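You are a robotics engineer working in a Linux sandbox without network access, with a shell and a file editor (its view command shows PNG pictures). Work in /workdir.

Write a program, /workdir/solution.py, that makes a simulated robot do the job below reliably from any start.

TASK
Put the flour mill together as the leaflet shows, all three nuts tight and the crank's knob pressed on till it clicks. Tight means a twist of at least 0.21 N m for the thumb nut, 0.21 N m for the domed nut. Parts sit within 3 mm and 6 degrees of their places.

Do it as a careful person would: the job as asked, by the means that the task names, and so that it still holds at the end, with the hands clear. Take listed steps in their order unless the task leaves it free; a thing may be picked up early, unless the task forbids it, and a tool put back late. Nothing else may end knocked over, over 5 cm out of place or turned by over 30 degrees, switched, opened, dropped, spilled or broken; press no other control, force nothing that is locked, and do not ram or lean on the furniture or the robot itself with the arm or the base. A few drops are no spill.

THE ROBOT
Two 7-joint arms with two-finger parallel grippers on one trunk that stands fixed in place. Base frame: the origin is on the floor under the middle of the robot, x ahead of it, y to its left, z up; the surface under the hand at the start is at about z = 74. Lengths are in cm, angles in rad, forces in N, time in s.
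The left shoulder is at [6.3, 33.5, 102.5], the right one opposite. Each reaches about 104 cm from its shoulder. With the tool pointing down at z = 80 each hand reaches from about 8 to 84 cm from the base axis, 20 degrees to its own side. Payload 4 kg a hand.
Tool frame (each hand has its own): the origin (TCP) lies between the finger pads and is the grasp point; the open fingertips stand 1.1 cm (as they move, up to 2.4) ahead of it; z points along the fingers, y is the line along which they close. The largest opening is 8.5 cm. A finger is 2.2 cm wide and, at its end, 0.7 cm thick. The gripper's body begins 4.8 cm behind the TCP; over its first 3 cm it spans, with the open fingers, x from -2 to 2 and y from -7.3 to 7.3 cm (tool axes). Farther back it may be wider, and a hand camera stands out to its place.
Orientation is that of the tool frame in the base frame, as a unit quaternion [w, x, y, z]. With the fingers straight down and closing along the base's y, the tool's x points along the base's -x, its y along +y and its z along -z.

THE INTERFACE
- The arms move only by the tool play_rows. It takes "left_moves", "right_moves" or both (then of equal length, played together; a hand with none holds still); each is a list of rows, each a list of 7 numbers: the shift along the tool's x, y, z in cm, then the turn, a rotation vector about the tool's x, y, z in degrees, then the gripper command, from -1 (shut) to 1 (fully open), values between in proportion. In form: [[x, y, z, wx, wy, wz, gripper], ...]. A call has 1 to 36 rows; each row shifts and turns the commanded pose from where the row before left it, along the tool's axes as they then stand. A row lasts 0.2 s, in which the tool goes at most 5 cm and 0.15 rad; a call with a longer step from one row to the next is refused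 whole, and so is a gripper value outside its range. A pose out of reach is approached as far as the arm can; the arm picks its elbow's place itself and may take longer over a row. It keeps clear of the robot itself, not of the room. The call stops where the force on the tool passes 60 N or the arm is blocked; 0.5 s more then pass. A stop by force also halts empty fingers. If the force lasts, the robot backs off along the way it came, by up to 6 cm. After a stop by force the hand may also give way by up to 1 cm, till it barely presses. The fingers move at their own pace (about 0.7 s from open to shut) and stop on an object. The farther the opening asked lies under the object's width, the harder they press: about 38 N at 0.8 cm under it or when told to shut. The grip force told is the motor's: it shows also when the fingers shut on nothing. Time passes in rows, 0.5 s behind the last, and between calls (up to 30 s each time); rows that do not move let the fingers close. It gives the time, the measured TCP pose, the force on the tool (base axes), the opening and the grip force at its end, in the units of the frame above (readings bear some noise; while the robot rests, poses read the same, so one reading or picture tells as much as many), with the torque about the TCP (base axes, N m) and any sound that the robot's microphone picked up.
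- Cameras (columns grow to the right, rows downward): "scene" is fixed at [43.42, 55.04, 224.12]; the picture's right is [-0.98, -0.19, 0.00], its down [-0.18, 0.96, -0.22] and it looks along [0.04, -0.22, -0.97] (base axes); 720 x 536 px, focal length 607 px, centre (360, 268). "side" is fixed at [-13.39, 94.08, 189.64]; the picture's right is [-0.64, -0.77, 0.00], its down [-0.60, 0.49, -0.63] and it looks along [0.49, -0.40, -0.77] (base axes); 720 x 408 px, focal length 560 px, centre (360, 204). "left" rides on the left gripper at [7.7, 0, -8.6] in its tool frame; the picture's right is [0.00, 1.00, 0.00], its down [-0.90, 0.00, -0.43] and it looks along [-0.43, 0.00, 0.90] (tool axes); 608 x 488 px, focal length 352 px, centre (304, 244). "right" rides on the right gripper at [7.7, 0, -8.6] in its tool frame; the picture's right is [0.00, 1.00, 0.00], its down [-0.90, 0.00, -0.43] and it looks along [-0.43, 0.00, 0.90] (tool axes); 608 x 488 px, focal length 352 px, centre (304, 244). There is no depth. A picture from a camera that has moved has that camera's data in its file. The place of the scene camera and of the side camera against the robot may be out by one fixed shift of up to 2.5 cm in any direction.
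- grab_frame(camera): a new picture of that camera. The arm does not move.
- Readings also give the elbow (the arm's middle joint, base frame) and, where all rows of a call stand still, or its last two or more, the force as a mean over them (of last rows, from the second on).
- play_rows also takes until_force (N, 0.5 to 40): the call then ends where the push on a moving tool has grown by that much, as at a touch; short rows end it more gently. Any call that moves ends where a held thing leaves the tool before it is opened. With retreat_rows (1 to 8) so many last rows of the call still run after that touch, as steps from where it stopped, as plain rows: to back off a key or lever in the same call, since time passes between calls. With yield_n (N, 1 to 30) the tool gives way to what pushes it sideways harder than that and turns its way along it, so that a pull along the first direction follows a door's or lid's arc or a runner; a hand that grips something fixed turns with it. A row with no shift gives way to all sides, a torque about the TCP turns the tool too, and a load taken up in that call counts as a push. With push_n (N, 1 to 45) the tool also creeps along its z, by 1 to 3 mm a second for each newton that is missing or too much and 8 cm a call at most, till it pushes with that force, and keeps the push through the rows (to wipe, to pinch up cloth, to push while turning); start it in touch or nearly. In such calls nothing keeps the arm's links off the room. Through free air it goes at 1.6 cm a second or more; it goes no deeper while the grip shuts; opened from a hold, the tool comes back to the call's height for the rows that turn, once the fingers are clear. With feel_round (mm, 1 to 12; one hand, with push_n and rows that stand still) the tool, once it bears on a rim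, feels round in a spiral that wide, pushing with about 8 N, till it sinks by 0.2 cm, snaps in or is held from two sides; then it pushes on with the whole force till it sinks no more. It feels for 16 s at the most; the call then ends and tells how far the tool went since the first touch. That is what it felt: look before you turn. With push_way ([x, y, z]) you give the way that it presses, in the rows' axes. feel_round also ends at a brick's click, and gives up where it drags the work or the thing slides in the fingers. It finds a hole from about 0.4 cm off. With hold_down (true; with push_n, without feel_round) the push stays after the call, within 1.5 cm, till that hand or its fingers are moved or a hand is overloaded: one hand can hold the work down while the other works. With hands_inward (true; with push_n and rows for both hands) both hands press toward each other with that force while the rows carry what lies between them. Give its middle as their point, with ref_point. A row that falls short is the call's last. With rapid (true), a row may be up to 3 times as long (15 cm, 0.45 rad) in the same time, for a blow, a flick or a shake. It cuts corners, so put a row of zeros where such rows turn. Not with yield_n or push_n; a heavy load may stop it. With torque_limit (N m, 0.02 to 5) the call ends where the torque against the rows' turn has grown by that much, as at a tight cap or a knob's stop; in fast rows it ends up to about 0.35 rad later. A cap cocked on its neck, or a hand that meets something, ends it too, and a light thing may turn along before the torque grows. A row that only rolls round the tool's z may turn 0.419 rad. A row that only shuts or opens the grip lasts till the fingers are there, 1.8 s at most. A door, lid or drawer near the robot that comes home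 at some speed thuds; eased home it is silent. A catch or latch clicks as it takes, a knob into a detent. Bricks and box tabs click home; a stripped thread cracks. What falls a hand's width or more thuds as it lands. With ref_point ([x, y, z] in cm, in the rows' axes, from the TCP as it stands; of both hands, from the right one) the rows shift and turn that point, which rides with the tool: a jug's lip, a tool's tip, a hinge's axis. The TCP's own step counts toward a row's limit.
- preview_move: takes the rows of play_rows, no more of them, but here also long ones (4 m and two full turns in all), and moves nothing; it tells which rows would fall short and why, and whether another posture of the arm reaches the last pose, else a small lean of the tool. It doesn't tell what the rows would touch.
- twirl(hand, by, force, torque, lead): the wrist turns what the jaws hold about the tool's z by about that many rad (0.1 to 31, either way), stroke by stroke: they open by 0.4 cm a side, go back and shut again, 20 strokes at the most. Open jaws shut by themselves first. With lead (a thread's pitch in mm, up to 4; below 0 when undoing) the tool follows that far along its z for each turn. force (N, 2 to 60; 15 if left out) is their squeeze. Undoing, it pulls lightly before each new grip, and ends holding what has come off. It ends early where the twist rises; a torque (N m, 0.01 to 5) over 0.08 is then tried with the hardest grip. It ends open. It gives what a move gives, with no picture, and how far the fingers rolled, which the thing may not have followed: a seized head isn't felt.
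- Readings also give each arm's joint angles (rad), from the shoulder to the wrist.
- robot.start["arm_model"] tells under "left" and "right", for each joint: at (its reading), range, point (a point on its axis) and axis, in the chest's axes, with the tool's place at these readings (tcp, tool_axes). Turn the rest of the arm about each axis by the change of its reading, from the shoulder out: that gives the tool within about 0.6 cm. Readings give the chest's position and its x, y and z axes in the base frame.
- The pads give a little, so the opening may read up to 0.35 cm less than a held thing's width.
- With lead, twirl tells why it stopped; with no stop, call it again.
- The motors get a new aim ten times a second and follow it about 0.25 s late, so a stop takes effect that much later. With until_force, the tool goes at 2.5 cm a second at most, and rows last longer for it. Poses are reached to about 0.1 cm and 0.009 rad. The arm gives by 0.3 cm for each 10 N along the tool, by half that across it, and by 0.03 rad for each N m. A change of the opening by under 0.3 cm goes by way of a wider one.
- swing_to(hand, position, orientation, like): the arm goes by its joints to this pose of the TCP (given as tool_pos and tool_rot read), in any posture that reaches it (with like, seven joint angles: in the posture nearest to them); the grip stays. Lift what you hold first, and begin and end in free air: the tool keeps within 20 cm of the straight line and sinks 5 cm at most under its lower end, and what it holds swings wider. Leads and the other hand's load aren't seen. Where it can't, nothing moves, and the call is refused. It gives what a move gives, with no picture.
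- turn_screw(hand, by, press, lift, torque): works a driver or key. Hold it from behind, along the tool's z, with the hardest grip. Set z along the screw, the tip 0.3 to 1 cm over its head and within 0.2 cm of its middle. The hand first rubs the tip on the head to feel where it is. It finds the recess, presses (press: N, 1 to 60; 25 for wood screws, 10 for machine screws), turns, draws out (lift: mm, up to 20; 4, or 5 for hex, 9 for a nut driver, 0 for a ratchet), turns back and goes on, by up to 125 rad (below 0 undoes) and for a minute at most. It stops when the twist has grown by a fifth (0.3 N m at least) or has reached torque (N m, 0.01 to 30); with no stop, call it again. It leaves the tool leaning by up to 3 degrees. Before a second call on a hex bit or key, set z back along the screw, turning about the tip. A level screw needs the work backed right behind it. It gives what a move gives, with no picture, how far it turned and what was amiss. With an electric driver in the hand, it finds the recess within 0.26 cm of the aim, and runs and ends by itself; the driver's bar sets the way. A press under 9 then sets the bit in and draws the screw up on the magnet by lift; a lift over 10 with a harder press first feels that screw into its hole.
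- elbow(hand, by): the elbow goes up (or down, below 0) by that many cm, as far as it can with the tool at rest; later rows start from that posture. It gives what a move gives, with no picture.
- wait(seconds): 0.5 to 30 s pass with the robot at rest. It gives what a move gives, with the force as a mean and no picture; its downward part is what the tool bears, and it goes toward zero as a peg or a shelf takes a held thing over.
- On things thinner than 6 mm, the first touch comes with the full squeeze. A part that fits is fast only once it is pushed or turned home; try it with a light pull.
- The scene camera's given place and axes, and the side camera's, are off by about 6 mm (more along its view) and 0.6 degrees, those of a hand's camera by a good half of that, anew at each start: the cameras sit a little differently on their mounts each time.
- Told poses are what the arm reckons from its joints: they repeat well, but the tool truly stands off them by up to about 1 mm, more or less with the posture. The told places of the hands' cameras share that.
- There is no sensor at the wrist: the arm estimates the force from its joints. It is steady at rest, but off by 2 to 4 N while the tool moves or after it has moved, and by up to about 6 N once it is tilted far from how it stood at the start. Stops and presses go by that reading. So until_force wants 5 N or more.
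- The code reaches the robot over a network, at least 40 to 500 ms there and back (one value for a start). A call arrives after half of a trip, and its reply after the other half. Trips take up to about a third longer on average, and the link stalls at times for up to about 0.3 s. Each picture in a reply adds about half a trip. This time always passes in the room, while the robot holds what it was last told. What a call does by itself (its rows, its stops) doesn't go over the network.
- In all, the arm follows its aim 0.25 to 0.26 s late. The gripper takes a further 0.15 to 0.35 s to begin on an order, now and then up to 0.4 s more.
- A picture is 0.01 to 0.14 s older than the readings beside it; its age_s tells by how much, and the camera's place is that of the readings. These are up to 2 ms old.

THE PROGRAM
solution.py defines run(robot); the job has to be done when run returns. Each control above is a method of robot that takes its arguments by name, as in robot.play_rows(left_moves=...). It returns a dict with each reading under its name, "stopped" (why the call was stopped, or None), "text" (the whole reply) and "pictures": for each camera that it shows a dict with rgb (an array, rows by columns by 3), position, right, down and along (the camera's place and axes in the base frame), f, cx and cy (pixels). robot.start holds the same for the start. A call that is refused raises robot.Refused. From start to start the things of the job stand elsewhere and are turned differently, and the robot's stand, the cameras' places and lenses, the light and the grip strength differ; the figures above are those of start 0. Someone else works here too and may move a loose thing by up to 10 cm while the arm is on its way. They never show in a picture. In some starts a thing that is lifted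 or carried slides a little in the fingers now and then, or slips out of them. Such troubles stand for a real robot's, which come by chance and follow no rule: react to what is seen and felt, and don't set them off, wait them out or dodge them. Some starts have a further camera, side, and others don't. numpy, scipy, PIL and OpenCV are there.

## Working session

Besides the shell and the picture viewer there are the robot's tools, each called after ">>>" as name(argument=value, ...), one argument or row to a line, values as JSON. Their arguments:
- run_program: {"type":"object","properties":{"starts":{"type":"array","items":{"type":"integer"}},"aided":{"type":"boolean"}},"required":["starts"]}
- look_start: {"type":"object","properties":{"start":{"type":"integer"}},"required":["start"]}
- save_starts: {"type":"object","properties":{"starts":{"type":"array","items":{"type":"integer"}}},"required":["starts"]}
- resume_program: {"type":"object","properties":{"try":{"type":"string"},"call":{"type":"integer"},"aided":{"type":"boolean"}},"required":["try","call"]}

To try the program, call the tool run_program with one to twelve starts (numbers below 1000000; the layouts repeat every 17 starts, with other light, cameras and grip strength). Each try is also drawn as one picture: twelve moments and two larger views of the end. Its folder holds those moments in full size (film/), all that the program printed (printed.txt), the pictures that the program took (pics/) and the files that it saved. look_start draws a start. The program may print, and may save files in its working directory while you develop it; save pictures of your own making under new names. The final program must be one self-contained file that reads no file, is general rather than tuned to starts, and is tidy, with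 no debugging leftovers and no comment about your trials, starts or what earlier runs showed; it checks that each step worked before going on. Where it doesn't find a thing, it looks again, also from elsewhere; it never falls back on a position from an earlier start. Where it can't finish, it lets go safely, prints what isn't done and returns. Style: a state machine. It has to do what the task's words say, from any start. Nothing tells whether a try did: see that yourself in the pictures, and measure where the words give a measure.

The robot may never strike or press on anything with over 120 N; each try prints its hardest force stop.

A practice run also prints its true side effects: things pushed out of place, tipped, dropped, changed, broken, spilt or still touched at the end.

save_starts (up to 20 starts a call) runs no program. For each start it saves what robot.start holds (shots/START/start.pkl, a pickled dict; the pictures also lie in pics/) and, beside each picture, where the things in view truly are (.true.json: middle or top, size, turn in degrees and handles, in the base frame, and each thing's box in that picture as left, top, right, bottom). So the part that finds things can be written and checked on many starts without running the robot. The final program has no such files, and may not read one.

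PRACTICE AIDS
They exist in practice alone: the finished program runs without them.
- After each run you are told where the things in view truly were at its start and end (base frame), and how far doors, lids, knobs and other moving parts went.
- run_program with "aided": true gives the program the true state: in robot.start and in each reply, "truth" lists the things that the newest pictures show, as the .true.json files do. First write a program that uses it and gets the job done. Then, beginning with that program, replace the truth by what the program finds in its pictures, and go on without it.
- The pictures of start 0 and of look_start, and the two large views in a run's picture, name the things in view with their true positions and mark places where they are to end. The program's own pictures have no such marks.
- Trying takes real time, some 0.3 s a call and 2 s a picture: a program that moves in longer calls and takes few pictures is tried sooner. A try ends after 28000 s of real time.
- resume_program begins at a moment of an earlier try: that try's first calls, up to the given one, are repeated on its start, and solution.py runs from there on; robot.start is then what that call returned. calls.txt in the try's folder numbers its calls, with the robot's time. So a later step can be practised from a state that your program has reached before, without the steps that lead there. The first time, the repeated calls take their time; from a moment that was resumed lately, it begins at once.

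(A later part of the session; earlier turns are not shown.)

```bash
cd /workdir && sed -n 1,420p src/70_job.py
```

```text
# ---------------------------------------------------------------- the job

class State(Enum):
    SURVEY = auto()
    CHOOSE = auto()
    SEARCH = auto()
    APPROACH = auto()
    PICK = auto()
    SET_DOWN = auto()
    CARRY = auto()
    INSERT = auto()
    STEADY = auto()
    TIGHTEN = auto()
    PRESS = auto()
    RELEASE = auto()
    SHUT = auto()
    CHECK = auto()
    RECOVER = auto()
    FINISH = auto()
    END = auto()


TOUCH = 7.0
PITCH = 0.125
THIN_WALL = 0.5
# A nut is tightened as far as the grip allows, in N m for each N of it, but to within these limits.
TORQUE_PER_GRIP, TORQUES = 0.0135, (0.25, 0.42)
# How many setbacks, and how many states in all, one step of the leaflet may take.
PATIENCE, STAMINA = 9, 140
# The heights over its seat between which a part is led from the mill's axis to the mouth as it was seen.
BENDS = {LOWER_STONE: (0, 13), WORM: (0, 11), UPPER_STONE: (0, 11), CASE: (3.2, 4.2), BUSH: (1.2, 2.7)}
TWIRL_ROOM = [post(3.5, 98, 104), post(7.3, 103.5, 109), post(10.5, 108.5, 135)]


class Job(Bench):
    """The state machine. Each state is the method of its name, which returns the next state."""

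    def __init__(self, robot):
        super().__init__(robot)
        self.setbacks = self.effort = 0
        self.lead_in = np.zeros(3)
        self.picked_at = None
        self.hover_level = 0.0

    def run(self):
        state = State.SURVEY
        while state is not State.END:
            self.effort += 1
            if self.setbacks > PATIENCE + 3 or self.effort > STAMINA:
                state = State.FINISH
            try:
                state = getattr(self, state.name.lower())()
            except Setback as setback:
                print(f'{state.name.lower()}, {self.part.kind.name if self.part else "mill"}: {setback}')
                self.setbacks += 1
                state = State.RECOVER

    # ---- motions that the states share

    def bring(self, pose, lane):
        """The best way to hold the part at a pose: the tool's pose there, and the posture for hovering."""
        for option in self.ways_to(pose, lane) or self.ways_to(pose, lane, -0.15):
            return pose @ option.grasp.tool, option.posture
        raise Setback('the hand has no room to put it there')

    def resting_place(self):
        """A free spot of the tray where the hand can set its part down upright, or else where it was picked."""
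        kind = self.part.kind
        for spot in free_spots(self.tray, kind, self.solids()):
            for yaw in range(0, kind.period or 1, 30):
                pose = self.tray @ shift(*spot[:2], BOARD) @ turn('z', yaw)
                room = clearance(self.solids(), moved(pose, kind.shape.points) + 0.7 * UP)
                if room > 0.6 and self.ways_to(pose, STRAIGHT_UP):
                    return pose
        pose = self.picked_at @ self.held
        points = moved(inverse(self.tray) @ pose, kind.shape.points)
        return shift(z=max((ground_level(points) - points[:, 2]).max(), 0)) @ pose

    def vantage(self, hover, posture):
        """A pose beside the hovering one from which the camera sees the mouth past the part, and its posture."""
        hand, part, solids = self.hand, self.part, self.obstacles(self.hand)
        middle = self.seat[:3, 3] + self.way * part.stroke
        mouth, choices = middle + np.mgrid[-0.6:0.7:0.6, -0.6:0.7:0.6, -2.4:0.1:0.8].reshape(3, -1).T, []
        for reach, yaw in [(0, 0), *itertools.product((2.5, 4.5, 6.5), range(0, 360, 45))]:
            aside = shift(*moved(turn('z', yaw), [reach, 0, 0])) @ hover
            bent, view = hand.chain.polished(posture, aside), hand.prospect(aside)
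            shown = view.shows(mouth, [solid.at(aside @ self.held) for solid in part.kind.shape.solids], 20)
            is_free = hand.gaps(np.linspace(bent, posture, 5), solids).min() > 1
            if reach == 0 or is_free and np.isfinite(hand.chain.strain(bent)):
                choices.append((shown.mean() - 0.02 * reach - 0.004 * angle(view.eye - middle, UP), aside, bent))
        return max(choices, key=lambda each: each[0])[1:]

    @property
    def goal(self):
        """The seat, turned as nearly like the held part as the part's shape allows."""
        yaw, period = heading(inverse(self.seat) @ self.carried), self.part.kind.period
        return self.seat @ turn('z', yaw - (wrapped(yaw, period) if period > 30 else 0))

    def line_at(self, height):
        """The pose that the held part should have at a height over its seat."""
        share = np.interp(height, BENDS.get(self.part.kind, (-2, -1)), (0, 1))
        return shift(*self.way * height + share * self.lead_in) @ self.goal

    def tool_at(self, height):
        return self.line_at(height) @ inverse(self.held)

    def feed(self, arrival):
        """Moves the part on until it is at its seat or something holds it up."""
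        end, stalls = 0 if self.part.kind is DRAWER else -0.3, 0
        while stalls < 2 and self.height > 0.15 and self.holds():
            before = self.height
            stopped = self.hand.slide(self.tool_at(before - 4 if before > 5 else end), 0.2, until_force=TOUCH)
            stalls = stalls + 1 if self.height > before - 0.15 else 0
            if stopped and stalls and self.height < arrival:
                break

    def wiggle(self, caught, reach):
        """Lifts a part that has caught, sets it straight, and lowers it while it swings to and fro across the spot."""
        hand, kind = self.hand, self.part.kind
        hand.slide(shift(*0.3 * self.way) @ hand.pose)
        hand.slide(self.tool_at(caught + 0.25), 0.3, until_force=10)
        yaw, poses = reach * (18 if kind in KEYED else 4 if kind in (BRIDGE, DRAWER) else 0), []
        for row in range(34):
            across = self.mill @ turn('y', 90 * self.part.way[0]) @ turn('z', 11 * row + 400 * reach)
            pose = self.line_at(caught + 0.05 - 0.021 * row) @ turn('z', yaw * np.sin(0.76 * row))
            poses.append(shift(*across[:3, 0] * reach * np.sin(row * np.pi / 3)) @ pose @ inverse(self.held))
        hand.follow(poses, until_force=10)

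    def let_go(self):
        if self.held is not None:
            self.part.last_seen = moved(self.carried, self.part.kind.shape.centre)
        self.held, self.hand.load = None, np.zeros((0, 4))
        self.hand.grip(self.hand.width + 0.9)

    def draw_back(self):
        """Takes the hand gently back up to where it hovered; tells whether it got there."""
        hand = self.hand
        if self.held is not None and self.part.kind is DRAWER and self.is_started(self.carried):
            if hand.slide(shift(*self.way * (self.part.stroke + 1 - self.height)) @ hand.pose, 0.5, until_force=10):
                return False
        for _ in range(2):
            if hand.pose[2, 3] < self.hover_level - 1:
                hand.slide(shift(z=self.hover_level - hand.pose[2, 3]) @ hand.pose, 0.5, until_force=12)
        if hand.pose[2, 3] < self.hover_level - 1:
            return False
        self.hover_level = 0.0
        return True

    def leave(self):
        """Lets go and takes the hand away."""
        for attempt in range(3):
            if attempt or self.held is not None or not self.hand.opening:
                self.let_go()
            if self.draw_back():
                return
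        raise Setback('the hand does not come free')

    # ---- the states

    def survey(self):
        """Finds the mill, calibrates the hand cameras on it and finds all parts."""
        pictures = self.link.robot.start['pictures']
        camera = 'side' if 'side' in pictures and self.setbacks % 2 else 'scene'
        if self.setbacks:
            pictures = self.link.call('grab_frame', camera=camera)['pictures']
        rough = rough_mill(View(pictures[camera]))
        if rough is None:
            raise Setback('the tray does not show')
        self.tray = self.mill = rough
        first = self.views_of(self.left, [OVERVIEW])
        for view in first:
            self.tray = self.mill = sweep(view, MILL, self.mill, (6, 6, 0, 0, 0, 4), (0.25, 1), pivot=self.mill)
        views = [first + self.views_of(self.left, LOOKOUTS['left']), self.views_of(self.right, LOOKOUTS['right'])]
        if min(map(len, views)) < 3:
            raise Setback('the hands cannot get a view of it')
        self.calibrate(views)
        self.identify(views[0] + views[1], self.parts)
        self.unseen, self.setbacks = [], 0
        return State.CHOOSE

    def choose(self):
        """Takes the next step of the leaflet, unless a part must first be fetched from behind the growing mill."""
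        if not self.loose or self.setbacks > PATIENCE:
            return State.FINISH
        if not self.the(SPINDLE).fitted:
            finished = [solid.at(self.mill @ part.seat) for part in self.parts[2:] for solid in part.kind.shape.solids]
            for self.part in self.loose[1:]:
                if (self.part.pose is not None and clearance(finished, self.part.centre[None], enough=15) < 15
                        and not self.planner(finished).start and self.planner().start):
                    return State.APPROACH
        self.part = self.loose[0]
        return State.SEARCH if self.part.pose is None else State.APPROACH

    def search(self):
        """Looks for the part on the mill and round where it was last seen, and then all over the table."""
        part, hand = self.part, self.hand
        self.unseen, part.pose = [uncharted(part.kind.shape.high[2])], None
        if part.last_seen is not None and np.linalg.norm(np.cross(part.last_seen - self.seat[:3, 3], self.way)) < 7:
            part.pose = self.find_started() if part is self.loose[0] else None
        if part.last_seen is not None and part.pose is None:
            x, y, _ = moved(inverse(self.tray), part.last_seen)
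            lookouts = [((x + dx, y + dy, BOARD), 30, None, (5, 15, 25, 35)) for dx in (-5, 5) for dy in (-5, 5)]
            self.identify(self.views_of(hand, lookouts), [part])
        if part.pose is None or part.doubts(part.pose) % 2 or self.setbacks % 3 == 2:
            hands = self.hand, self.other(self.hand)
            views = [view for each in hands for view in self.views_of(each, LOOKOUTS[each.name])]
            self.identify(views, self.loose, Finder.CONCEIVABLE)
        self.unseen = []
        if part.pose is None:
            raise Setback('it is nowhere to be seen')
        if self.is_started(part.pose) and self.height_of(part.pose) < 0.35 and not part.to_fasten:
            return State.SHUT if part.kind is DRAWER else State.CHECK
        return State.CHOOSE

    def approach(self):
        """Chooses a grasp, hovers over the part, or a neighbour that is in its way, and looks at it closely."""
        self.move = self.next_move()
        self.part.last_seen = self.part.centre
        if self.move.hand is None:
            self.part.missed_at.append(self.part.pose)
            raise Setback('no grasp suits it')
        self.use(self.move.hand)
        hand, part, option = self.hand, self.part, self.move.option
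        planned = part.pose @ option.grasp.tool
        self.draw_back()
        hand.travel(shift(*self.way_out()[-1]) @ planned, self.obstacles(hand), option.posture, option.opening)
        self.hover_level = hand.pose[2, 3]
        if distance(hand.pose, planned) > HOVER + 1:
            hand.slide(shift(z=HOVER) @ planned, 0.5, until_force=8)
        view = hand.look()
        pose = self.measure(view, part.pose, 1.2)
        if pose is None:
            part.missed_at.append(part.pose)
            raise Setback('it is no longer where it was')
        if part.doubts(pose) < 2 and self.is_other_way_up(view, pose):
            part.missed_at += [pose, pose]
            raise Setback('it lies the other way up')
        part.pose = settled(part.kind, pose)
        return State.PICK if np.abs(planned - part.pose @ option.grasp.tool).max() < 0.45 else State.APPROACH

    def pick(self):
        """Takes hold of the part and lifts it, unless it can go on from where it is."""
        hand, part, grasp = self.hand, self.part, self.move.option.grasp
        tool = self.picked_at = part.pose @ grasp.tool
        part.failed_grasps.append(tool)
        over_rim = shift(*2.2 * part.pose[:3, 2]) @ tool
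        stops = [over_rim, tool] if grasp.width < THIN_WALL and part.pose[2, 2] < 0.99 else [tool]
        hand.move(placed(tool, [*stops[0][:2, 3], tool[2, 3] + HOVER - 1]))
        if any(hand.slide(stop, 0.5, until_force=8) and distance(hand.pose, stop) > 0.25 for stop in stops):
            raise Setback('the fingers met something')
        hand.move(tool)
        hand.grip(0)
        if not self.holds():
            part.missed_at.append(part.pose)
            raise Setback('the fingers missed it')
        held = inverse(hand.pose) @ part.pose
        held[1, 3] = inverse(grasp.tool)[1, 3]
        self.take(held)
        part.pose = None
        if self.move.target is None and self.is_started(self.carried):
            return State.INSERT
        hand.move(shift(z=self.hover_level - hand.pose[2, 3]) @ hand.pose, step=1.2)
        if not self.inspect_load(hand.look(), is_known=False):
            raise Setback('it does not sit in the fingers as it should')
        part.failed_grasps.pop()
        return State.CARRY if self.move.target is None else State.SET_DOWN

    def set_down(self):
        """Rests the part on a free spot, to take it anew."""
        hand, held = self.hand, self.held
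        tool, posture = self.bring(self.move.target, STRAIGHT_UP)
        hand.travel(shift(z=HOVER) @ tool, self.obstacles(hand), posture)
        self.hover_level = hand.pose[2, 3]
        is_seen = self.inspect_load(hand.look())
        if self.has_slid(held):
            return State.SET_DOWN
        target = tool @ held
        tool = target @ inverse(self.held)
        hand.slide(shift(z=0.6) @ tool, 0.5, until_force=8)
        hand.slide(shift(z=-0.1 if is_seen else BOARD + 2 - tool[2, 3]) @ tool, 0.12, until_force=TOUCH)
        if self.move.topples:
            self.let_go()
            hand.slide(hand.pose @ shift(z=-3), 0.5, until_force=10)
        self.leave()
        self.part.pose = target
        return State.SEARCH if self.move.topples else State.CHOOSE

    def carry(self):
        """Brings the part before its seat, measures both in one picture and lines them up."""
        hand, part, held = self.hand, self.part, self.held
        tool, posture = self.bring(self.seat, self.lane)
        aside, posture = self.vantage(shift(*self.lane[-1]) @ tool, posture)
        hand.travel(aside, self.obstacles(hand), posture)
        self.hover_level, view = hand.pose[2, 3], hand.look()
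        if not self.inspect_load(view):
            raise Setback('it does not sit in the fingers as it should')
        if self.has_slid(held):
            return State.CARRY
        self.track(view)
        self.lead_in, self.link.sounds = self.sight_mouth(view), ''
        hand.move(shift(*self.lane[-1] - self.way * part.stroke) @ self.tool_at(part.stroke))
        hand.move(self.tool_at(part.stroke + 1))
        hand.slide(self.tool_at(part.stroke + 0.5))
        return State.INSERT

    def insert(self):
        """Feeds the part to its seat, or a nut to its thread, and looks whether it got there."""
        kind, catches = self.part.kind, []
        arrival = 1.15 if kind in (*NUTS, DRAWER) else 0.7 if kind is KNOB else 0.45
        for _ in range(8):
            self.feed(arrival)
            view = self.hand.look()
            self.inspect_load(view)
            caught = ((moved(self.carried, kind.shape.core) - moved(self.goal, kind.shape.core)) @ self.way).max()
            if (self.height if self.part.to_fasten else caught) < arrival:
                return {THUMB_NUT: State.TIGHTEN, DOMED_NUT: State.STEADY, KNOB: State.PRESS}.get(kind, State.RELEASE)
            repeats = sum(caught > earlier - 0.5 for earlier in catches)
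            if repeats > 2 or angle(self.carried[:3, 2], UP) > 25:
                break
            catches.append(caught)
            self.track(view)
            self.wiggle(max(each for each in catches if each < caught + 0.3), 0.25 + 0.12 * repeats)
        raise Setback('it does not go on')

    def steady(self):
        """Holds the crank by its pin with the other hand, so that the spindle cannot turn with the domed nut."""
        helper, crank = self.other(self.hand), self.the(CRANK)
        pin = shift(CRANK_ARM, 0, 1.2)
        solids = self.solids(crank) + [solid.at(self.mill) for solid in TWIRL_ROOM]
        found = options(helper, CRANK_PIN.grasps, crank.pose @ pin, line(0 * UP, 3 * UP), solids, (2.2,))
        if not found:
            raise Setback('the other hand does not reach the crank')
        tool = pin @ found[0].grasp.tool
        helper.travel(shift(z=3) @ crank.pose @ tool, self.obstacles(helper), found[0].posture, found[0].opening)
        self.sight_crank(helper.look(), self.hand.solids())
        self.helper = helper
        helper.move(crank.pose @ tool, step=0.5)
        helper.grip(0)
        if helper.width < 0.3:
            raise Setback('the other hand missed the crank')
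        return State.TIGHTEN

    def tighten(self):
        """Screws the nut down, with the tool on the thread's axis, until it takes the torque."""
        hand, grasp = self.hand, self.move.option.grasp
        nut = self.line_at(self.height) @ turn('z', heading(inverse(self.held) @ inverse(grasp.tool)))
        tool, torque = nut @ grasp.tool, float(np.clip(TORQUE_PER_GRIP * hand.read('grip_force'), *TORQUES))
        if distance(tool, hand.pose) > 0.25 or angle(tool[:3, 2], hand.pose[:3, 2]) > 2:
            hand.grip(hand.width + 0.8)
            hand.move(tool, step=0.4)
            self.take(inverse(hand.pose) @ nut)
        for stint in range(8):
            why = hand.twirl(2, torque, PITCH) or ''
            if 'torque' in why and self.height < 0.5:
                self.part.to_fasten = False
                return State.RELEASE
            if 'torque' in why:
                hand.twirl(-1, torque, -PITCH)
            elif 'nothing' in why:
                raise Setback(why)
            elif self.height < 0.15:
                hand.slide(shift(z=0.2 - self.height) @ hand.pose)
            if stint > 3:
                torque = max(0.85 * torque, TORQUES[0])
        raise Setback('it does not get tight')

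    def press(self):
        """Presses the knob on until it clicks, and swings the crank to where the leaflet shows it."""
        hand, crank = self.hand, self.the(CRANK)
        forces = [14, 18, 24]
        while not any(sound in self.link.sounds for sound in ('snap', 'click')):
            if not forces:
                raise Setback('it does not click')
            hand.push(-UP, forces.pop(0), 10)
        self.part.to_fasten = False
        hand.slide(shift(z=0.25) @ hand.pose)
        swing = self.mill @ turn('z', heading(self.mill @ crank.seat @ inverse(crank.pose))) @ inverse(self.mill)
        hand.slide(swing @ hand.pose, 0.3, until_force=10)
        crank.pose = swing @ crank.pose
        return State.RELEASE

    def release(self):
        self.part.pose = self.line_at(0)
        self.hover_level = max(self.hover_level, self.hand.pose[2, 3] + HOVER)
        self.leave()
        return State.SHUT if self.part.kind is DRAWER else State.CHECK

    def shut(self):
        """Pushes a drawer that stands ajar home by its knob."""
        hand, back = self.hand, self.way * (DRAWER_AJAR + 1.7)
        lane = np.vstack([line(0 * UP, back), line(back, back + HOVER * UP)])
        found = options(hand, DRAWER_PUSH.grasps, self.home, lane, self.solids(self.part), (0.01,), 0.1)
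        if not found:
            raise Setback('the hand has no room to shut it')
        tool = self.home @ found[0].grasp.tool
        hand.travel(shift(*lane[-1]) @ tool, self.obstacles(hand), found[0].posture, 0)
        self.hover_level = hand.pose[2, 3]
        if hand.slide(shift(*back) @ tool, 0.5, until_force=8):
            raise Setback('the fingers met something')
        hand.slide(shift(*self.way * 0.8) @ tool, 0.3, until_force=10)
        hand.slide(shift(*self.way * -0.3) @ tool, 0.1, until_force=TOUCH)
        self.part.pose = self.home
        hand.move(shift(*lane[-1]) @ tool)
        return State.CHECK

    def check(self):
        """Looks whether the part has stayed where it belongs."""
        part, view = self.part, self.hand.look()
        self.track(view)
        pose = self.measure(view, placed(part.pose, self.home[:3, 3]), 0.6)
        if pose is None:
            raise Setback('it is not in its place')
        part.pose = pose
        if part.kind is DRAWER and self.height_of(pose) > 0.25 - DRAWER_AJAR:
            raise Setback('it is not quite shut')
        part.fitted, self.setbacks, self.effort = True, 0, 0
        return State.CHOOSE
```

```bash
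cd /workdir && sed -n 420,460p src/70_job.py; cat src/65_bench.py
```

```text
    def recover(self):
        """Draws back from a failed step. A part that is still held is tried again or set down; a lost one is sought."""
        goes_on = self.setbacks <= PATIENCE
        if self.part is None:
            return State.SURVEY if goes_on else State.FINISH
        if self.held is not None and self.holds() and self.draw_back():
            self.use(self.hand)
            if self.move.target is None and self.setbacks % 2 and goes_on:
                return State.CARRY
            self.move = self.move._replace(target=self.resting_place(), topples=False)
            return State.SET_DOWN
        self.leave()
        return State.SEARCH if goes_on else State.FINISH

    def finish(self):
        """Puts down what is still held, takes the hands clear and tells what is not done."""
        for hand in [self.hand, self.other(self.hand)] if self.hand else []:
            try:
                if self.held is not None:
                    self.hover_level = hand.pose[2, 3]
                    hand.slide(shift(z=TABLE - hand.pose[2, 3]) @ hand.pose, 0.4, until_force=TOUCH)
                    self.leave()
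                self.dismiss_helper()
                self.park(hand)
            except Setback as setback:
                print(f'finish: {setback}')
        if self.loose:
            print('Not done:', ', '.join(part.kind.name for part in self.loose))
        else:
            print('The mill is put together.')
        return State.END


def run(robot):
    Job(robot).run()


# ---------------------------------------------------------------- keeping track of the work

# Where the hands look from: the spot looked at, the camera's height over it, the tool's heading and its leans.
OVERVIEW = (-2, 0, 82), 36, 30, (25,)
SLANTS = (110, (-5,)), (-90, (-5,)), (-40, (50,))
LOOKOUTS = {
    'left': [((-2, 0, 82), 29, *slant) for slant in SLANTS]
    + [((x, y, 75), height, None, (15, 25))
       for x, y, height in ((12, 6, 35), (-14, 12, 35), (-2, 28, 30), (-12, 30, 30), (-2, 47, 30), (-12, 47, 30))],
    'right': [((-6, -22, 76), 30, -50, (0, 10)), ((-2, -8, 78), 32, 20, (50,)), ((-2, 0, 82), 29, 60, (25,)),
              ((-3, -20, 76), 33, 130, (0, 10))]
    + [((x, y, 75), 35, None, (15, 25, 35))
       for x, y in ((14, -12), (-14, -4), (-12, -24), (14, -28), (8, -44), (-12, -44))]}
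PARKED = {'left': shift(35, 61, 112) @ aim(0, 0), 'right': shift(35, -38, 112) @ aim(0, 0)}
TALL_PARTS = box(-3, 5, -34, 10, TABLE, 97)


def uncharted(height):
    """The space over the table in which a part of some height may stand unseen."""
    return box(-24, 28, -60, 60, TABLE, max(84, BOARD + height + 1))


class Bench:
    """What is known of the work: where the mill and its parts are, and how the working hand holds its part."""

    def __init__(self, robot):
        self.link = Link(robot)
        self.left, self.right = self.hands = [Hand(self.link, name) for name in ('left', 'right')]
        self.parts = leaflet()
        self.tray = self.mill = self.part = self.move = self.hand = self.helper = self.held = None
        self.unseen = [uncharted(0), TALL_PARTS]

    # ---- what is where

    def the(self, kind):
        return next(part for part in self.parts if part.kind is kind)

    def other(self, hand):
        return self.left if hand is self.right else self.right

    def solids(self, without=None):
        fixed = ROOM + PEGS + [block.solids[0] for block in (TRAY, STAND, *RESTS)] + self.unseen
        return ([solid.at(self.tray) for solid in fixed] + [solid.at(self.mill) for solid in BODY.solids]
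                + [solid for part in self.parts if part is not without for solid in part.solids])

    def obstacles(self, hand, without=None):
        return self.solids(without) + self.other(hand).solids()

    def screens(self, without=()):
        """What may hide a part from a camera; the base comes first."""
        solids = [box(-6.3, 6.3, -9.7, 9.7, BOARD, DECK - 0.1).at(self.mill), LEAFLET.at(self.tray)]
        if self.held is not None and self.part not in without:
            solids += [solid.at(self.carried) for solid in self.part.kind.shape.solids]
        return solids + [solid for part in self.parts if part not in without for solid in part.solids]

    @property
    def loose(self):
        return [part for part in self.parts if not part.fitted]

    @property
    def carried(self):
        return self.hand.pose @ self.held

    @property
    def lane(self):
        return self.part.lane @ self.mill[:3, :3].T

    @property
    def way(self):
        return self.mill[:3, :3] @ self.part.way

    @property
    def seat(self):
        """Where the hand has to bring the current part, given how the spindle and the crank stand."""
        seat = self.mill @ self.part.seat
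        if self.part.kind is KNOB and self.the(CRANK).fitted:
            return placed(seat, [*moved(self.the(CRANK).pose, [CRANK_ARM, 0, 0])[:2], seat[2, 3]])
        if self.part.kind in KEYED and self.the(SPINDLE).fitted:
            return seat @ turn('z', wrapped(heading(self.the(SPINDLE).pose) - heading(self.mill), 90))
        return seat

    @property
    def home(self):
        """Where the current part is to end."""
        return shift(*self.way * -DRAWER_AJAR * (self.part.kind is DRAWER)) @ self.seat

    def height_of(self, pose):
        return float((pose[:3, 3] - self.seat[:3, 3]) @ self.way)

    @property
    def height(self):
        """How far the held part is from its seat."""
        return self.height_of(self.carried)

    def is_started(self, pose):
        """Whether the current part, at this pose, is already on the last stretch to its seat."""
        aside = np.linalg.norm(np.cross(pose[:3, 3] - self.seat[:3, 3], self.way))
        return aside < 0.8 and self.height_of(pose) < self.part.stroke + 0.3 and angle(pose[:3, 2], UP) < 20

    def way_out(self):
        """The offsets through which the current part can be lifted from where it rests."""
        pose = self.part.pose
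        rise = (self.part.stroke + 2.5 - self.height_of(pose)) * self.way[2] * self.is_started(pose)
        return line(0 * UP, max(rise, HOVER) * UP)

    def planner(self, more=()):
        return Planner(self.hands, self.tray, self.part, self.way_out(), self.seat, self.lane,
                       [*self.solids(self.part), *more])

    def next_move(self, waiting=()):
        """The next move of the current part, for which others may be waiting to make room.

        If a neighbour is in its way in turn, that one becomes the current part.
        """
        part, planner, is_due = self.part, self.planner(), self.part is self.loose[0]
        away_from = None if is_due else np.vstack([part.centre, *(each.outline(each.pose) for each in waiting)])
        move, needed = planner.next_move(away_from, self.is_started(part.pose)), part.outline(part.pose)
        if is_due and (move.hand or not planner.seat):
            needed = (part.outline(self.seat) + self.lane[:, None]).reshape(-1, 3)
        elif move.hand or len(waiting) > 1:
            return move
        gaps = {each: clearance(each.solids, needed) for each in self.loose if each not in (part, *waiting)}
        if min(gaps.values(), default=6) >= (0.4 if move.hand else 6):
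            return move
        self.part = min(gaps, key=gaps.get)
        return self.next_move((*waiting, part))

    def ways_to(self, pose, lane, margin=0.25):
        """The options for holding the part, as it sits in the fingers, at a pose."""
        kind = self.part.kind
        grasps = [self.move.option.grasp._replace(tool=turn('z', spin) @ inverse(self.held))
                  for spin in range(0, 360, kind.period if kind.period > 30 else 5)]
        return options(self.hand, grasps, pose, lane, self.solids(), (0.8,), margin)

    # ---- the hands

    def park(self, hand):
        if distance(hand.pose, PARKED[hand.name]) > 2:
            hand.travel(PARKED[hand.name], self.obstacles(hand))

    def dismiss_helper(self):
        helper, self.helper = self.helper, None
        if helper:
            helper.grip(3)
            helper.move(shift(z=3) @ helper.pose)

    def use(self, hand):
        self.dismiss_helper()
        self.park(self.other(hand))
        self.hand = hand

    def holds(self):
        width = self.move.option.grasp.width
        return max(0.12, width - 0.55) < self.hand.width < width + 0.4

    # ---- looking

    def views_of(self, hand, lookouts):
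        """Takes a picture from each of the lookouts that the hand can reach."""
        self.use(hand)
        views = []
        for spot, height, yaw, leans in lookouts:
            yaws = range(-180, 180, 30) if yaw is None else range(yaw - 20, yaw + 21, 10)
            cameras = [self.tray @ aim(each, lean) @ CAMERA_MOUNT for each in yaws for lean in leans]
            tools = np.array([placed(camera, moved(self.tray, spot) + camera[:3, 2] * each / camera[2, 2])
                              for each in (height, height + 5) for camera in cameras]) @ inverse(CAMERA_MOUNT)
            solids, balls = self.obstacles(hand), np.vstack([hand_balls(each) for each in (0, WIDEST / 2, WIDEST)])
            costs, postures = hand.reach(tools[:, None], solids)
            costs[len(cameras):] += 100
            costs[clearance(solids, moved(tools, balls[:, :3]), balls[:, 3]) < 1.5] = np.inf
            if np.isfinite(costs.min()):
                try:
                    hand.travel(tools[costs.argmin()], solids, postures[costs.argmin()], WIDEST)
                except Setback:
                    continue
                views.append(hand.look())
        return views

    def calibrate(self, views):
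        """Fits the mill's pose and the way each camera sits on its mount to the views of the mill."""
        def unpack(values):
            return (shift(*values[12:14]) @ self.mill @ turn('z', values[14]),
                    [nudged(np.eye(4), np.eye(4), each) for each in (values[:6], values[6:12])])

        def poses_of(values):
            mill, mounts = unpack(values)
            return [view.pose @ inverse(view.told @ mount) @ mill for mount, own in zip(mounts, views) for view in own]

        values, support = adjust([(view, MILL, ()) for own in views for view in own], poses_of,
                                 [0.3, 0.3, 0.5, 0.3, 0.3, 0.3] * 2 + [1, 1, 1], (12, 8, 5, 3, 2, 2))
        if support < 0.5:
            raise Setback('the pictures of the base do not agree')
        self.mill, mounts = unpack(values)
        self.tray = self.mill
        for hand, mount, own in zip(self.hands, mounts, views):
            hand.correction = mount
            for view in own:
                view.pose = view.told @ mount

    def identify(self, views, parts, least=Finder.PLAUSIBLE):
        """Finds loose parts in the views."""
        if not views:
            return
        spindle = self.the(SPINDLE)
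        if spindle in parts:
            stand = self.tray @ shift(*(STAND.low + STAND.high)[:2] / 2, BOARD)
            pose, support = fit_square(views, SPINDLE.shape, stand, (0.05, 0.05, 0.01, 0.5, 0.5, 5),
                                       self.screens(parts), stand)
            if support > 0.3:
                spindle.pose, parts = pose, [part for part in parts if part is not spindle]
        taken = [solid for part in self.parts if part not in parts for solid in part.solids]
        Finder(views, self.tray, self.screens(self.parts)).find(parts, taken, least)
        for part in parts:
            if part.pose is not None:
                part.pose = settled(part.kind, part.pose)

    def find_started(self):
        """Looks from three sides for the current part on its way to its seat; returns its pose or None."""
        kind, mouth = self.part.kind, shift(*self.way * self.part.stroke)
        spot = moved(inverse(self.tray) @ blend(self.home, mouth @ self.seat, 0.3), kind.shape.centre)
        views = self.views_of(self.left, [(spot, 27, *slant) for slant in SLANTS])
        if not views:
            return None
        self.track(views[-1])
        middle, screens = blend(self.home, mouth @ self.seat, 0.5), self.screens([self.part])
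        limits = *np.abs(self.part.way) * distance(middle, self.home), 0, 0, min(kind.period / 2, 45)
        guesses = [sweep(view, kind.shape, middle, limits, (0.1, 3), screens, placed(self.mill, middle[:3, 3]))
                   for view in views]
        found = [fit(views, kind.shape, guess, (0.1, 0.1, 0.1, 2, 2, 4), screens) for guess in [self.home, *guesses]]
        scores = [likeness(views, kind, *each, screens) for each in found]
        return found[np.argmax(scores)][0] if max(scores) > 0.38 else None

    def measure(self, view, pose, limit):
        """Refines the pose of the current part, which rests within `limit` of a pose; None if it is not there."""
        kind, screens = self.part.kind, self.screens([self.part])
        spreads = (0.2, 0.2, 0.01, 0.05, 0.05, 5) if pose[2, 2] > 0.999 else (0.2, 0.2, 0.05, 2, 2, 4)
        pose, support = refit(view, kind.shape, pose, spreads, (limit, limit, 0, 0, 0, 16 * bool(kind.period)), screens)
        if kind.period == 90:
            pose, support = fit_square([view], kind.shape, pose, spreads, screens)
        return pose if likeness([view], kind, pose, support, screens) > 0.28 else None

    def is_other_way_up(self, view, pose):
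        """Whether the thread of a nut, or the grooves of the lower millstone, belie the pose of the current part."""
        kind, is_inverted = self.part.kind, pose[2, 2] < 0
        face = pose if is_inverted else pose @ shift(z=kind.shape.high[2]) @ turn('x', 180)
        if abs(pose[2, 2]) < 0.8 or angle(face[:3, 3] - view.eye, face[:3, 2]) > 52:
            return False
        if kind in NUTS:
            guess = sweep(view, NUT_FOOT, face, (0.7, 0.7, 0, 0, 0, 0), (0.1, 1))
            _, support = fit([view], NUT_FOOT, guess, (0.2, 0.2, 0.2, 8, 8, 1), (), (4, 3, 2))
            return is_inverted != (support > (0.42 if kind is THUMB_NUT else 0.49))
        if kind is LOWER_STONE:
            ring = [moved(face @ turn('z', yaw), np.outer([1.6, 1.8, 2.0], [1, 0, 0])) for yaw in range(360)]
            tones = sample(view.image, view.project(np.array(ring)))
            twelvefold = np.abs(np.fft.rfft(tones[..., 0] - tones[..., 1], axis=0)[12]).mean() / 180
            return is_inverted != (twelvefold < 2)
        return False

    def track(self, view):
        """Follows the base, which can slide on the tray, with all that is fitted to it."""
        pose, support = refit(view, BODY, self.mill, (0.1, 0.1, 1e-4, 1e-4, 1e-4, 0.3), (1.5, 1.5, 0, 0, 0, 6),
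                              self.screens()[1:], self.mill)
        if support > 0.35:
            for part in self.parts:
                if part.fitted:
                    part.pose = pose @ inverse(self.mill) @ part.pose
            self.mill = pose

    def sight_crank(self, view, screens=()):
        """Measures how far the fitted crank has swung round."""
        crank = self.the(CRANK)
        pose, support = refit(view, CRANK.shape, crank.pose, (0.04, 0.04, 0.01, 0.3, 0.3, 2), (0, 0, 0, 0, 0, 40),
                              [*self.screens([crank]), *screens], crank.pose)
        if support > 0.25:
            crank.pose = pose

    def sight_spindle(self, view):
        """Measures how the fitted spindle leans and is turned; returns its tip."""
        spindle = self.the(SPINDLE)
        foot, screens = placed(self.mill, spindle.pose[:3, 3]), self.screens([spindle])
        guess = sweep(view, SPINDLE.shape, spindle.pose, (0, 0, 0, 2, 2, 0), (1, 0.25), screens, foot)
        pose, support = fit([view], SPINDLE.shape, guess, (0.03, 0.03, 0.02, 0.5, 0.5, 2), screens, (4, 3, 2), foot)
        if support > 0.25:
            spindle.pose = pose
        return moved(spindle.pose, SPINDLE.shape.high * UP)

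    def sight_mouth(self, view):
        """How far what the current part has to go into or over is seen to lie off its nominal place."""
        part, kind = self.part, self.part.kind
        if kind is KNOB:
            self.sight_crank(view)
        mouth = self.seat[:3, 3] + self.way * part.stroke

        def offset(shape, pose, spot):
            screens = [solid.at(self.carried) for solid in kind.shape.solids]
            fitted, support = fit([view], shape, pose, (0.1, 0.1, 0.005, 0.01, 0.01, 0.5), screens, (4, 3, 2))
            return (moved(fitted @ inverse(pose), spot) - spot) * (support > 0.3)

        if kind is DRAWER:
            return 0.15 * UP
        if kind in (CASE, HOPPER):
            seen = self.parts[self.parts.index(part) - 1].centre - mouth
        elif kind is BRIDGE:
            tips = moved(self.mill, [[0, y, ROD_TOP] for y in (ROD_Y, -ROD_Y)])
            seen = np.mean([offset(ROD_TIP, shift(*tip), tip) for tip in tips], 0)
        elif part.on_spindle:
            seen = self.sight_spindle(view) - mouth
        elif kind in (KNOB, SPINDLE):
            below = self.the(CRANK if kind is KNOB else BEARING)
            seen = offset(below.kind.shape, below.pose, mouth)
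        else:
            seen = offset(HOLE if kind is BEARING else ROD_TIP, shift(*mouth), mouth)
        return seen * [1, 1, 0]

    def take(self, held):
        """Notes the pose of the part in the tool's frame."""
        shape, self.held = self.part.kind.shape, held
        spots = np.vstack([thinned(shape.points, 50), shape.core[:30]])
        self.hand.load = np.c_[moved(held, spots), np.full(len(spots), 0.2)]

    def inspect_load(self, view, is_known=True):
        """Measures how the part sits in the fingers; tells whether it could be made out."""
        if not self.holds():
            raise Setback('it is no longer between the fingers')
        pads = moved(view.tool, [0, 0, tip_reach(self.hand.width) - 1])
        pose, support = fit_held(view, self.part.kind, view.tool @ self.held, pads, self.screens([self.part]), is_known)
        if support > 0.3:
            self.take(inverse(view.tool) @ pose)
        return support > 0.3

    def has_slid(self, held):
        return distance(held, self.held) > 0.7 or angle(held[:3, 2], self.held[:3, 2]) > 6
```

```bash
cd /workdir && cat exp/dbg.py tools/build.sh tools/lg.sh; ls runs/014*/ | head -30; ls tools
```

```text
# ======== debug wrapper
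import pickle, time, traceback, sys
np.set_printoptions(suppress=True,precision=2,linewidth=200)
_D=dict(n=0,job=None,calls=0,state='')
_log=open('log.txt','w'); _full=open('full.txt','w'); _fits=open('fits.pkl','wb')
def log(*a): print(*a,file=_log,flush=True)
def _m(p):
    j=_D['job']; return moved(inverse(j.mill),p) if j and j.mill is not None else np.array(p)
def _name(shape): return next((k for k,v in globals().items() if v is shape or getattr(v,'shape',None) is shape),'?')
_call=Link.call
def _c(self,control,**a):
    _D['calls']+=1
    t0=time.time(); r=_call(self,control,**a); _D['w'+control]=_D.get('w'+control,0)+time.time()-t0
    if control=='grab_frame': _D['truth']=r.get('truth'); return r
    print('#',_D['calls'],control,r['text'],file=_full,flush=True)
    h=a.get('hand') or ('left' if 'left_moves' in a else 'right'); hand=getattr(_D['job'],h)
    o={k:v for k,v in a.items() if k not in('left_moves','right_moves','position','orientation','like','hand','push_way')}
    rows=a.get(h+'_moves'); known=('left','right','chest','time_s','stopped','text','pictures','truth')
    log(f"  #{_D['calls']} {r['time_s']:.0f}s {h[0]} {control[:5]}{len(rows) if rows else ''}",o or '',_m(hand.pose[:3,3]),'F',np.round(hand.read('ft_force')).astype(int),'w',hand.width,
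        ('part %s'%_m((hand.pose@_D['job'].held)[:3,3])) if _D['job'].held is not None else '','TOUCH' if 'as much as was asked' in (r['stopped'] or '') else r['stopped'] or '',{k:v for k,v in r.items() if not k.startswith(known)} or '')
    return r
Link.call=_c
_look=Hand.look
def _l(self):
    v=_look(self); _D['n']+=1; v.n=_D['n']; j=_D['job']; t=_D.get('truth'); t=t.get('things') if isinstance(t,dict) else t
    pickle.dump(dict(png=cv2.imencode('.png',v.rgb)[1],told=v.told,pose=v.pose,focal=v.focal,middle=v.middle,tag=self.name[0]+_D['state'],width=self.width,mill=j.mill,truth=t,held=j.held),open(f"v{v.n:03d}.pkl",'wb'))
    log(f"  look v{v.n} call {_D['calls']}",*[f"TRUE {_m(x['centre'])} yaw {x['yaw']} tilt {x['tilt']} z {x['foot_top_z']}" for x in t or [] if j.part and j.part.kind.name in x['name']])
    return v
Hand.look=_l
_fit=fit
def fit(views,shape,pose,spreads,solids=(),*a,**k):
    p,s=_fit(views,shape,pose,spreads,solids,*a,**k); who=sys._getframe(1).f_code.co_name
    if who=='refit': who=sys._getframe(2).f_code.co_name
    if who not in('sightings','tried','fit_held'):
        log(f"    fit {who} {_name(shape)} sup {s:.2f} c {_m(moved(p,shape.centre))} d {moved(p,shape.centre)-moved(pose,shape.centre)} rot {np.degrees(rotation_between(pose,p)).round(1)} yaw {heading(p):.1f} tilt {angle(p[:3,2],UP):.1f}")
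        pickle.dump((views[-1].n,_D['state'],who,_name(shape),pose,p,s),_fits); _fits.flush()
    return p,s
_fh=fit_held
def fit_held(view,kind,pose,*a):
    p,s=_fh(view,kind,pose,*a); shape=kind.shape
    log(f"    fit inspect_load {_name(shape)} sup {s:.2f} c {_m(moved(p,shape.centre))} d {moved(p,shape.centre)-moved(pose,shape.centre)} rot {np.degrees(rotation_between(pose,p)).round(1)} yaw {heading(p):.1f} tilt {angle(p[:3,2],UP):.1f}")
    pickle.dump((view.n,_D['state'],'inspect_load',_name(shape),pose,p,s),_fits); _fits.flush()
    return p,s
_lk=likeness
def likeness(*a):
    s=_lk(*a)
    if sys._getframe(1).f_code.co_name!='sightings': log(f'    likeness {s:.2f}')
    return s
_sg=Finder.sightings
def _s2(self,parts,taken):
    R=_sg(self,parts,taken); k=parts[0].kind
    if _D['state']!='survey' and _D['job'].part in parts or k is DOMED_NUT: log('    seen',k.name,*[f'{sc:.2f} {_m(moved(q,k.shape.centre)).round(1)} t{angle(q[:3,2],UP):.0f} |' for sc,q in sorted(R,key=lambda x:-x[0])[:3]])
    return R
Finder.sightings=_s2
_wg=Job.wiggle
def _w(self,c,r): log(f'    wiggle at {c:.2f} reach {r:.2f}'); return _wg(self,c,r)
Job.wiggle=_w
def _wrap(name):
    f=getattr(Job,name)
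    def g(self):
        _D['job']=self; _D['state']=name
        log(f"{name.upper()} {self.part.kind.name if self.part else ''} cpu {time.process_time():.0f}",{k:round(v) for k,v in _D.items() if k[0]=='w'} if name in('choose','finish') else '')
        try: r=f(self)
        except Setback as e: log('!! SETBACK',name,self.part.kind.name if self.part else '',e); raise
        except Exception: log('!! '+traceback.format_exc()); raise
        if name=='approach' and self.move: m=self.move; log(f"    move {m.hand.name} cost {m.cost:.1f} fam {m.option.grasp.family[1:]} w {m.option.grasp.width} spin {m.option.grasp.spin} open {m.option.opening:.1f} ->",None if m.target is None else (_m(m.target[:3,3]),round(heading(m.target)),round(angle(m.target[:3,2],UP))))
        if name=='carry': log('    lead_in',self.lead_in)
        if name in('survey','search'):
            for p in self.parts:
                if not p.fitted and (name=='survey' or p is self.part or p.pose is None): log('    found',p.kind.name,None if p.pose is None else (_m(p.centre),round(angle(p.pose[:3,2],UP))))
        if name in('survey','search','check','set_down'):
            pickle.dump(dict(mill=self.mill,tray=self.tray,corr=[h.correction for h in self.hands],poses=[p.pose for p in self.parts],fitted=[p.fitted for p in self.parts],read={k:v for k,v in self.link.readings.items() if k!='pictures'},arm=self.link.robot.start['arm_model']),open(f"s{_D['calls']:04d}.pkl",'wb'))
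        return r
    setattr(Job,name,g)
for _s in State:
    if _s is not State.END: _wrap(_s.name.lower())
#!/bin/bash
cd /workdir; cat src/*.py exp/dbg.py $1 > solution.py; python -c "import ast;ast.parse(open('solution.py').read())"; date
#!/bin/bash
# lg.sh RUN START PATTERN AFTER [nth]  : log excerpt
awk -v p="$3" -v a="$4" -v k="${5:-1}" '$0~p{c++; if(c==k){n=a+1}} n>0{print; n--}' /workdir/runs/$(printf %03d $1)_start$2/log.txt | sed -E "s/\{'until_force': ([0-9]+)(.0)?\}/u\1/; s/ +/ /g; s/\[ /[/g; s/ \]/]/g; s/play_/p/; s/-0\. /0 /g; s/0\. /0 /g; s/inspect_load/load/" | cut -c1-${W:-170}
runs/014_start34/:
calls.txt
film
film.png
fits.pkl
full.txt
log.txt
pics
printed.txt
s0052.pkl
s0086.pkl
s0102.pkl
s0140.pkl
s0167.pkl
s0189.pkl
s0212.pkl
s0240.pkl
s0266.pkl
s0294.pkl
s0314.pkl
s0339.pkl
s0364.pkl
s0392.pkl
s0418.pkl
s0442.pkl
s0470.pkl
s0491.pkl
s0511.pkl
s0533.pkl
s0559.pkl
ba.py
bench.py
bench2.py
build.sh
cal1.py
cal2.py
cal3.py
col.py
data.py
dims.py
dn.py
ed.py
ends.py
find1.py
find2.py
find3.py
find4.py
fing.py
geo.py
joint.py
lg.sh
mont.py
nudge.py
off.py
par.sh
plan1.py
prof.py
prof2.py
rough.py
side.py
sim.py
sim2.py
slips.py
sum.py
t1.py
t2.py
t3.py
t4.py
t5.py
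t6.py
t7.py
tr.py
truth_all.py
vw.py
```

```bash
cd /workdir && tools/lg.sh 14 47 "^PICK feed worm" 75
```

```text
PICK feed worm cpu 120 
 #246 620s l p2 [-21.09 27.03 83.25] F [-1 -1 2] w 4.73 
 #247 623s l p11 u8 [-21.15 27.08 78.2] F [-1 -1 3] w 4.73 
 #248 624s l p2 [-21.15 27.07 78.22] F [-1 -1 3] w 4.73 
 #249 626s l p1 [-21.14 27.03 78.22] F [-1 0 3] w 2.55 
 #250 629s l p7 [-21.12 27.06 84.25] F [-2 1 0] w 2.55 part [-20.47 26.71 81.23] 
 look v56 call 251 TRUE [-20.22 26.61 82.7] yaw 46.0 tilt 0 z [81.2, 84.2]
 fit load WORM sup 0.49 c [-20.5 26.68 82.62] d [-0.03 -0.04 -0.12] rot [-0.2 -0.1 -0.1] yaw 46.0 tilt 0.1
CARRY feed worm cpu 120 
 #252 632s l swing [-21.14 27.2 90.03] F [-2 0 0] w 2.55 part [-20.51 26.81 86.88] 
 #253 635s l swing [-5.55 31.43 95.44] F [-2 1 -1] w 2.55 part [-4.47 32.03 92.45] 
 #254 637s l swing [4.5 27.13 102.83] F [-1 1 1] w 2.55 part [5.84 28.14 100.07] 
 #255 640s l swing [6.48 15.86 106.55] F [-1 2 0] w 2.55 part [7.76 16.67 103.69] 
 #256 642s l swing [-0.78 -0.16 105.67] F [-1 1 1] w 2.55 part [-0.06 0 102.52] 
 look v57 call 257 TRUE [0.22 0.13 104.1] yaw 90.0 tilt 0 z [102.6, 105.6]
 fit load WORM sup 0.53 c [0.32 0.17 103.91] d [0.36 0.16 -0.1] rot [0 0 0.] yaw 90.3 tilt 0.0
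 fit track BODY sup 0.52 c [-1.15 0.04 85.99] d [-0.05 0.05 -0.] rot [0 0 0.1] yaw -0.0 tilt 0.0
 fit track BODY sup 0.49 c [-1.11 0.19 85.99] d [-0.01 -0.03 -0.] rot [0 0 0.2] yaw -0.8 tilt 0.0
 fit sight_spindle SPINDLE sup 0.44 c [-0.09 0.06 90.4] d [-0.01 -0.01 -0.] rot [0.1 0 -0.1] yaw 0.2 tilt 1.2
 #258 646s l p2 [-1.32 -0.11 105.81] F [0 0 1] w 2.55 part [-0.24 0.21 102.57] 
 #259 647s l p2 [-1.33 -0.15 104.24] F [-1 1 1] w 2.55 part [-0.25 0.17 101.] 
 #260 649s l p2 [-1.29 -0.11 103.68] F [-1 0 2] w 2.55 part [-0.22 0.21 100.44] 
 lead_in [-0.23 0.18 -0.]
INSERT feed worm cpu 122 
 #261 651s l p21 u7 [-1.25 -0.2 103.04] F [-2 -1 2] w 2.55 part [-0.17 0.12 99.8] TOUCH 
 #262 653s l p20 u7 [-1.25 -0.17 103.04] F [-2 -1 2] w 2.55 part [-0.16 0.13 99.81] TOUCH 
 #263 655s l p20 u7 [-1.23 -0.12 103.03] F [-2 -1 2] w 2.55 part [-0.15 0.18 99.79] TOUCH 
 look v58 call 264 TRUE [-0.33 0.08 101.5] yaw 90.0 tilt 0 z [100.0, 103.0]
 fit load WORM sup 0.52 c [-0.19 0.15 101.26] d [0 0 0.] rot [0 0 0.] yaw 90.3 tilt 0.3
 fit track BODY sup 0.49 c [-1.13 0.02 85.99] d [-0.02 0.02 -0.] rot [0 0 0.] yaw 0.0 tilt 0.0
 fit track BODY sup 0.47 c [-1.08 0.15 85.99] d [0.02 0.05 -0.] rot [0 0 -0.2] yaw -0.7 tilt 0.0
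 wiggle at 14.57 reach 0.25
 #265 658s l p2 [-1.26 -0.16 103.26] F [-2 -1 0] w 2.55 part [-0.18 0.13 100.01] 
 #266 659s l p1 u10 [-1.3 -0.1 103.24] F [-1 0 1] w 2.55 part [-0.22 0.22 100.] 
 #267 667s l p34 u10 [-1.22 -0.15 102.99] F [-1 0 2] w 2.55 part [-0.08 0.1 99.76] TOUCH 
 #268 669s l p20 u7 [-1.11 -0.16 103.01] F [-2 0 3] w 2.55 part [0.03 0.1 99.78] TOUCH 
 #269 671s l p20 u7 [-1.14 -0.17 103.] F [-1 0 2] w 2.55 part [0.02 0.09 99.78] TOUCH 
 look v59 call 270 TRUE [-0.21 0.07 101.5] yaw 89.0 tilt 1 z [99.9, 103.0]
 fit load WORM sup 0.53 c [-0.02 0.1 101.27] d [0 0 0.] rot [0 0 0.] yaw 88.4 tilt 1.3
 fit track BODY sup 0.51 c [-1.08 0 85.99] d [0.02 0 -0.] rot [0 0 -0.] yaw -0.0 tilt 0.0
 fit track BODY sup 0.50 c [-1.06 0.08 85.99] d [0.05 -0.03 -0.] rot [0 0 0.] yaw -0.4 tilt 0.0
 wiggle at 14.59 reach 0.37
 #271 674s l p2 [-1.2 -0.17 103.24] F [-1 0 0] w 2.55 part [-0.05 0.11 100.02] 
 #272 676s l p1 u10 [-1.36 -0.17 103.25] F [0 1 0] w 2.55 part [-0.28 0.16 100.01] 
 #273 682s l p34 u10 [-1.1 -0.16 103.02] F [-2 0 3] w 2.55 part [-0.05 0.28 99.78] TOUCH 
 #274 684s l p20 u7 [-1.13 -0.14 102.93] F [-1 0 2] w 2.55 part [-0.05 0.29 99.7] TOUCH 
 #275 688s l p20 u7 [-1.17 -0.19 100.41] F [-2 0 3] w 2.55 part [-0.08 0.19 97.18] TOUCH 
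 #276 690s l p20 u7 [-1.18 -0.15 100.42] F [-1 0 2] w 2.55 part [-0.1 0.21 97.18] TOUCH 
 #277 692s l p20 u7 [-1.16 -0.18 100.42] F [-2 0 2] w 2.55 part [-0.07 0.17 97.19] TOUCH 
 look v60 call 278 TRUE [-0.23 0.06 98.9] yaw 93.0 tilt 1 z [97.4, 100.4]
 fit load WORM sup 0.51 c [-0.08 0.15 98.72] d [0 0 0.] rot [0 0 0.] yaw 93.2 tilt 0.6
 fit track BODY sup 0.51 c [-1.09 0.06 85.99] d [0.02 0.06 -0.] rot [0 0 -0.1] yaw -0.2 tilt 0.0
 fit track BODY sup 0.48 c [-1.07 0.1 85.99] d [0.04 -0.02 -0.] rot [0 0 0.2] yaw -0.7 tilt 0.0
 wiggle at 12.04 reach 0.25
 #279 696s l p2 [-1.15 -0.28 100.76] F [-1 0 0] w 2.55 part [-0.06 0.08 97.53] 
 #280 697s l p1 u10 [-1.33 -0.14 100.66] F [-1 0 0] w 2.55 part [-0.25 0.19 97.42] 
 #281 705s l p34 u10 [-1.15 -0.21 100.46] F [0 0 2] w 2.55 part [-0.04 0.09 97.23] TOUCH 
 #282 707s l p20 u7 [-1.07 -0.23 100.45] F [0 0 2] w 2.55 part [0.06 0.07 97.22] TOUCH 
 #283 709s l p20 u7 [-1.07 -0.24 100.46] F [0 1 2] w 2.55 part [0.04 0.04 97.22] TOUCH 
 look v61 call 284 TRUE [-0.15 0.01 98.9] yaw 90.0 tilt 1 z [97.4, 100.4]
 fit load WORM sup 0.52 c [0.01 0.1 98.7] d [0 0 0.] rot [0 0 0.] yaw 90.1 tilt 0.8
 fit track BODY sup 0.48 c [-1.12 0.02 85.99] d [-0.02 0.02 -0.] rot [0 0 -0.1] yaw -0.3 tilt 0.0
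 fit track BODY sup 0.45 c [-1.09 0.05 85.99] d [0.02 0.04 -0.] rot [0 0 -0.2] yaw -0.8 tilt 0.0
 wiggle at 12.04 reach 0.37
 #285 713s l p2 [-1.1 -0.15 100.72] F [0 0 0] w 2.55 part [0 0.14 97.48] 
 #286 714s l p1 u10 [-1.31 -0.16 100.74] F [1 0 0] w 2.55 part [-0.24 0.15 97.49] 
 #287 721s l p34 u10 [-1.11 -0.04 100.45] F [-1 -1 2] w 2.55 part [-0.03 0.37 97.22] TOUCH 
 #288 723s l p20 u7 [-1.07 -0.12 100.44] F [0 -1 2] w 2.55 part [0.02 0.26 97.21] TOUCH 
 #289 724s l p20 u7 [-1.08 -0.08 100.43] F [-2 0 2] w 2.55 part [0.02 0.3 97.2] TOUCH 
 look v62 call 290 TRUE [-0.13 0.19 98.9] yaw 95.0 tilt 1 z [97.4, 100.4]
 fit load WORM sup 0.50 c [-0.03 0.31 98.73] d [0 0 0.] rot [0 0 0.] yaw 95.0 tilt 1.0
 fit track BODY sup 0.48 c [-1.08 0.02 85.99] d [0.02 0.02 -0.] rot [0 0 -0.1] yaw -0.4 tilt 0.0
 fit track BODY sup 0.47 c [-1.08 0.03 85.99] d [0.02 0.03 -0.] rot [0 0 -0.3] yaw -0.6 tilt 0.0
 wiggle at 12.04 reach 0.49
 #291 728s l p2 [-1.16 -0.03 100.76] F [-1 0 0] w 2.55 part [-0.07 0.38 97.53] 
 #292 729s l p2 u10 [-1.27 -0.11 100.76] F [-1 -1 0] w 2.55 part [-0.18 0.22 97.53] 
```

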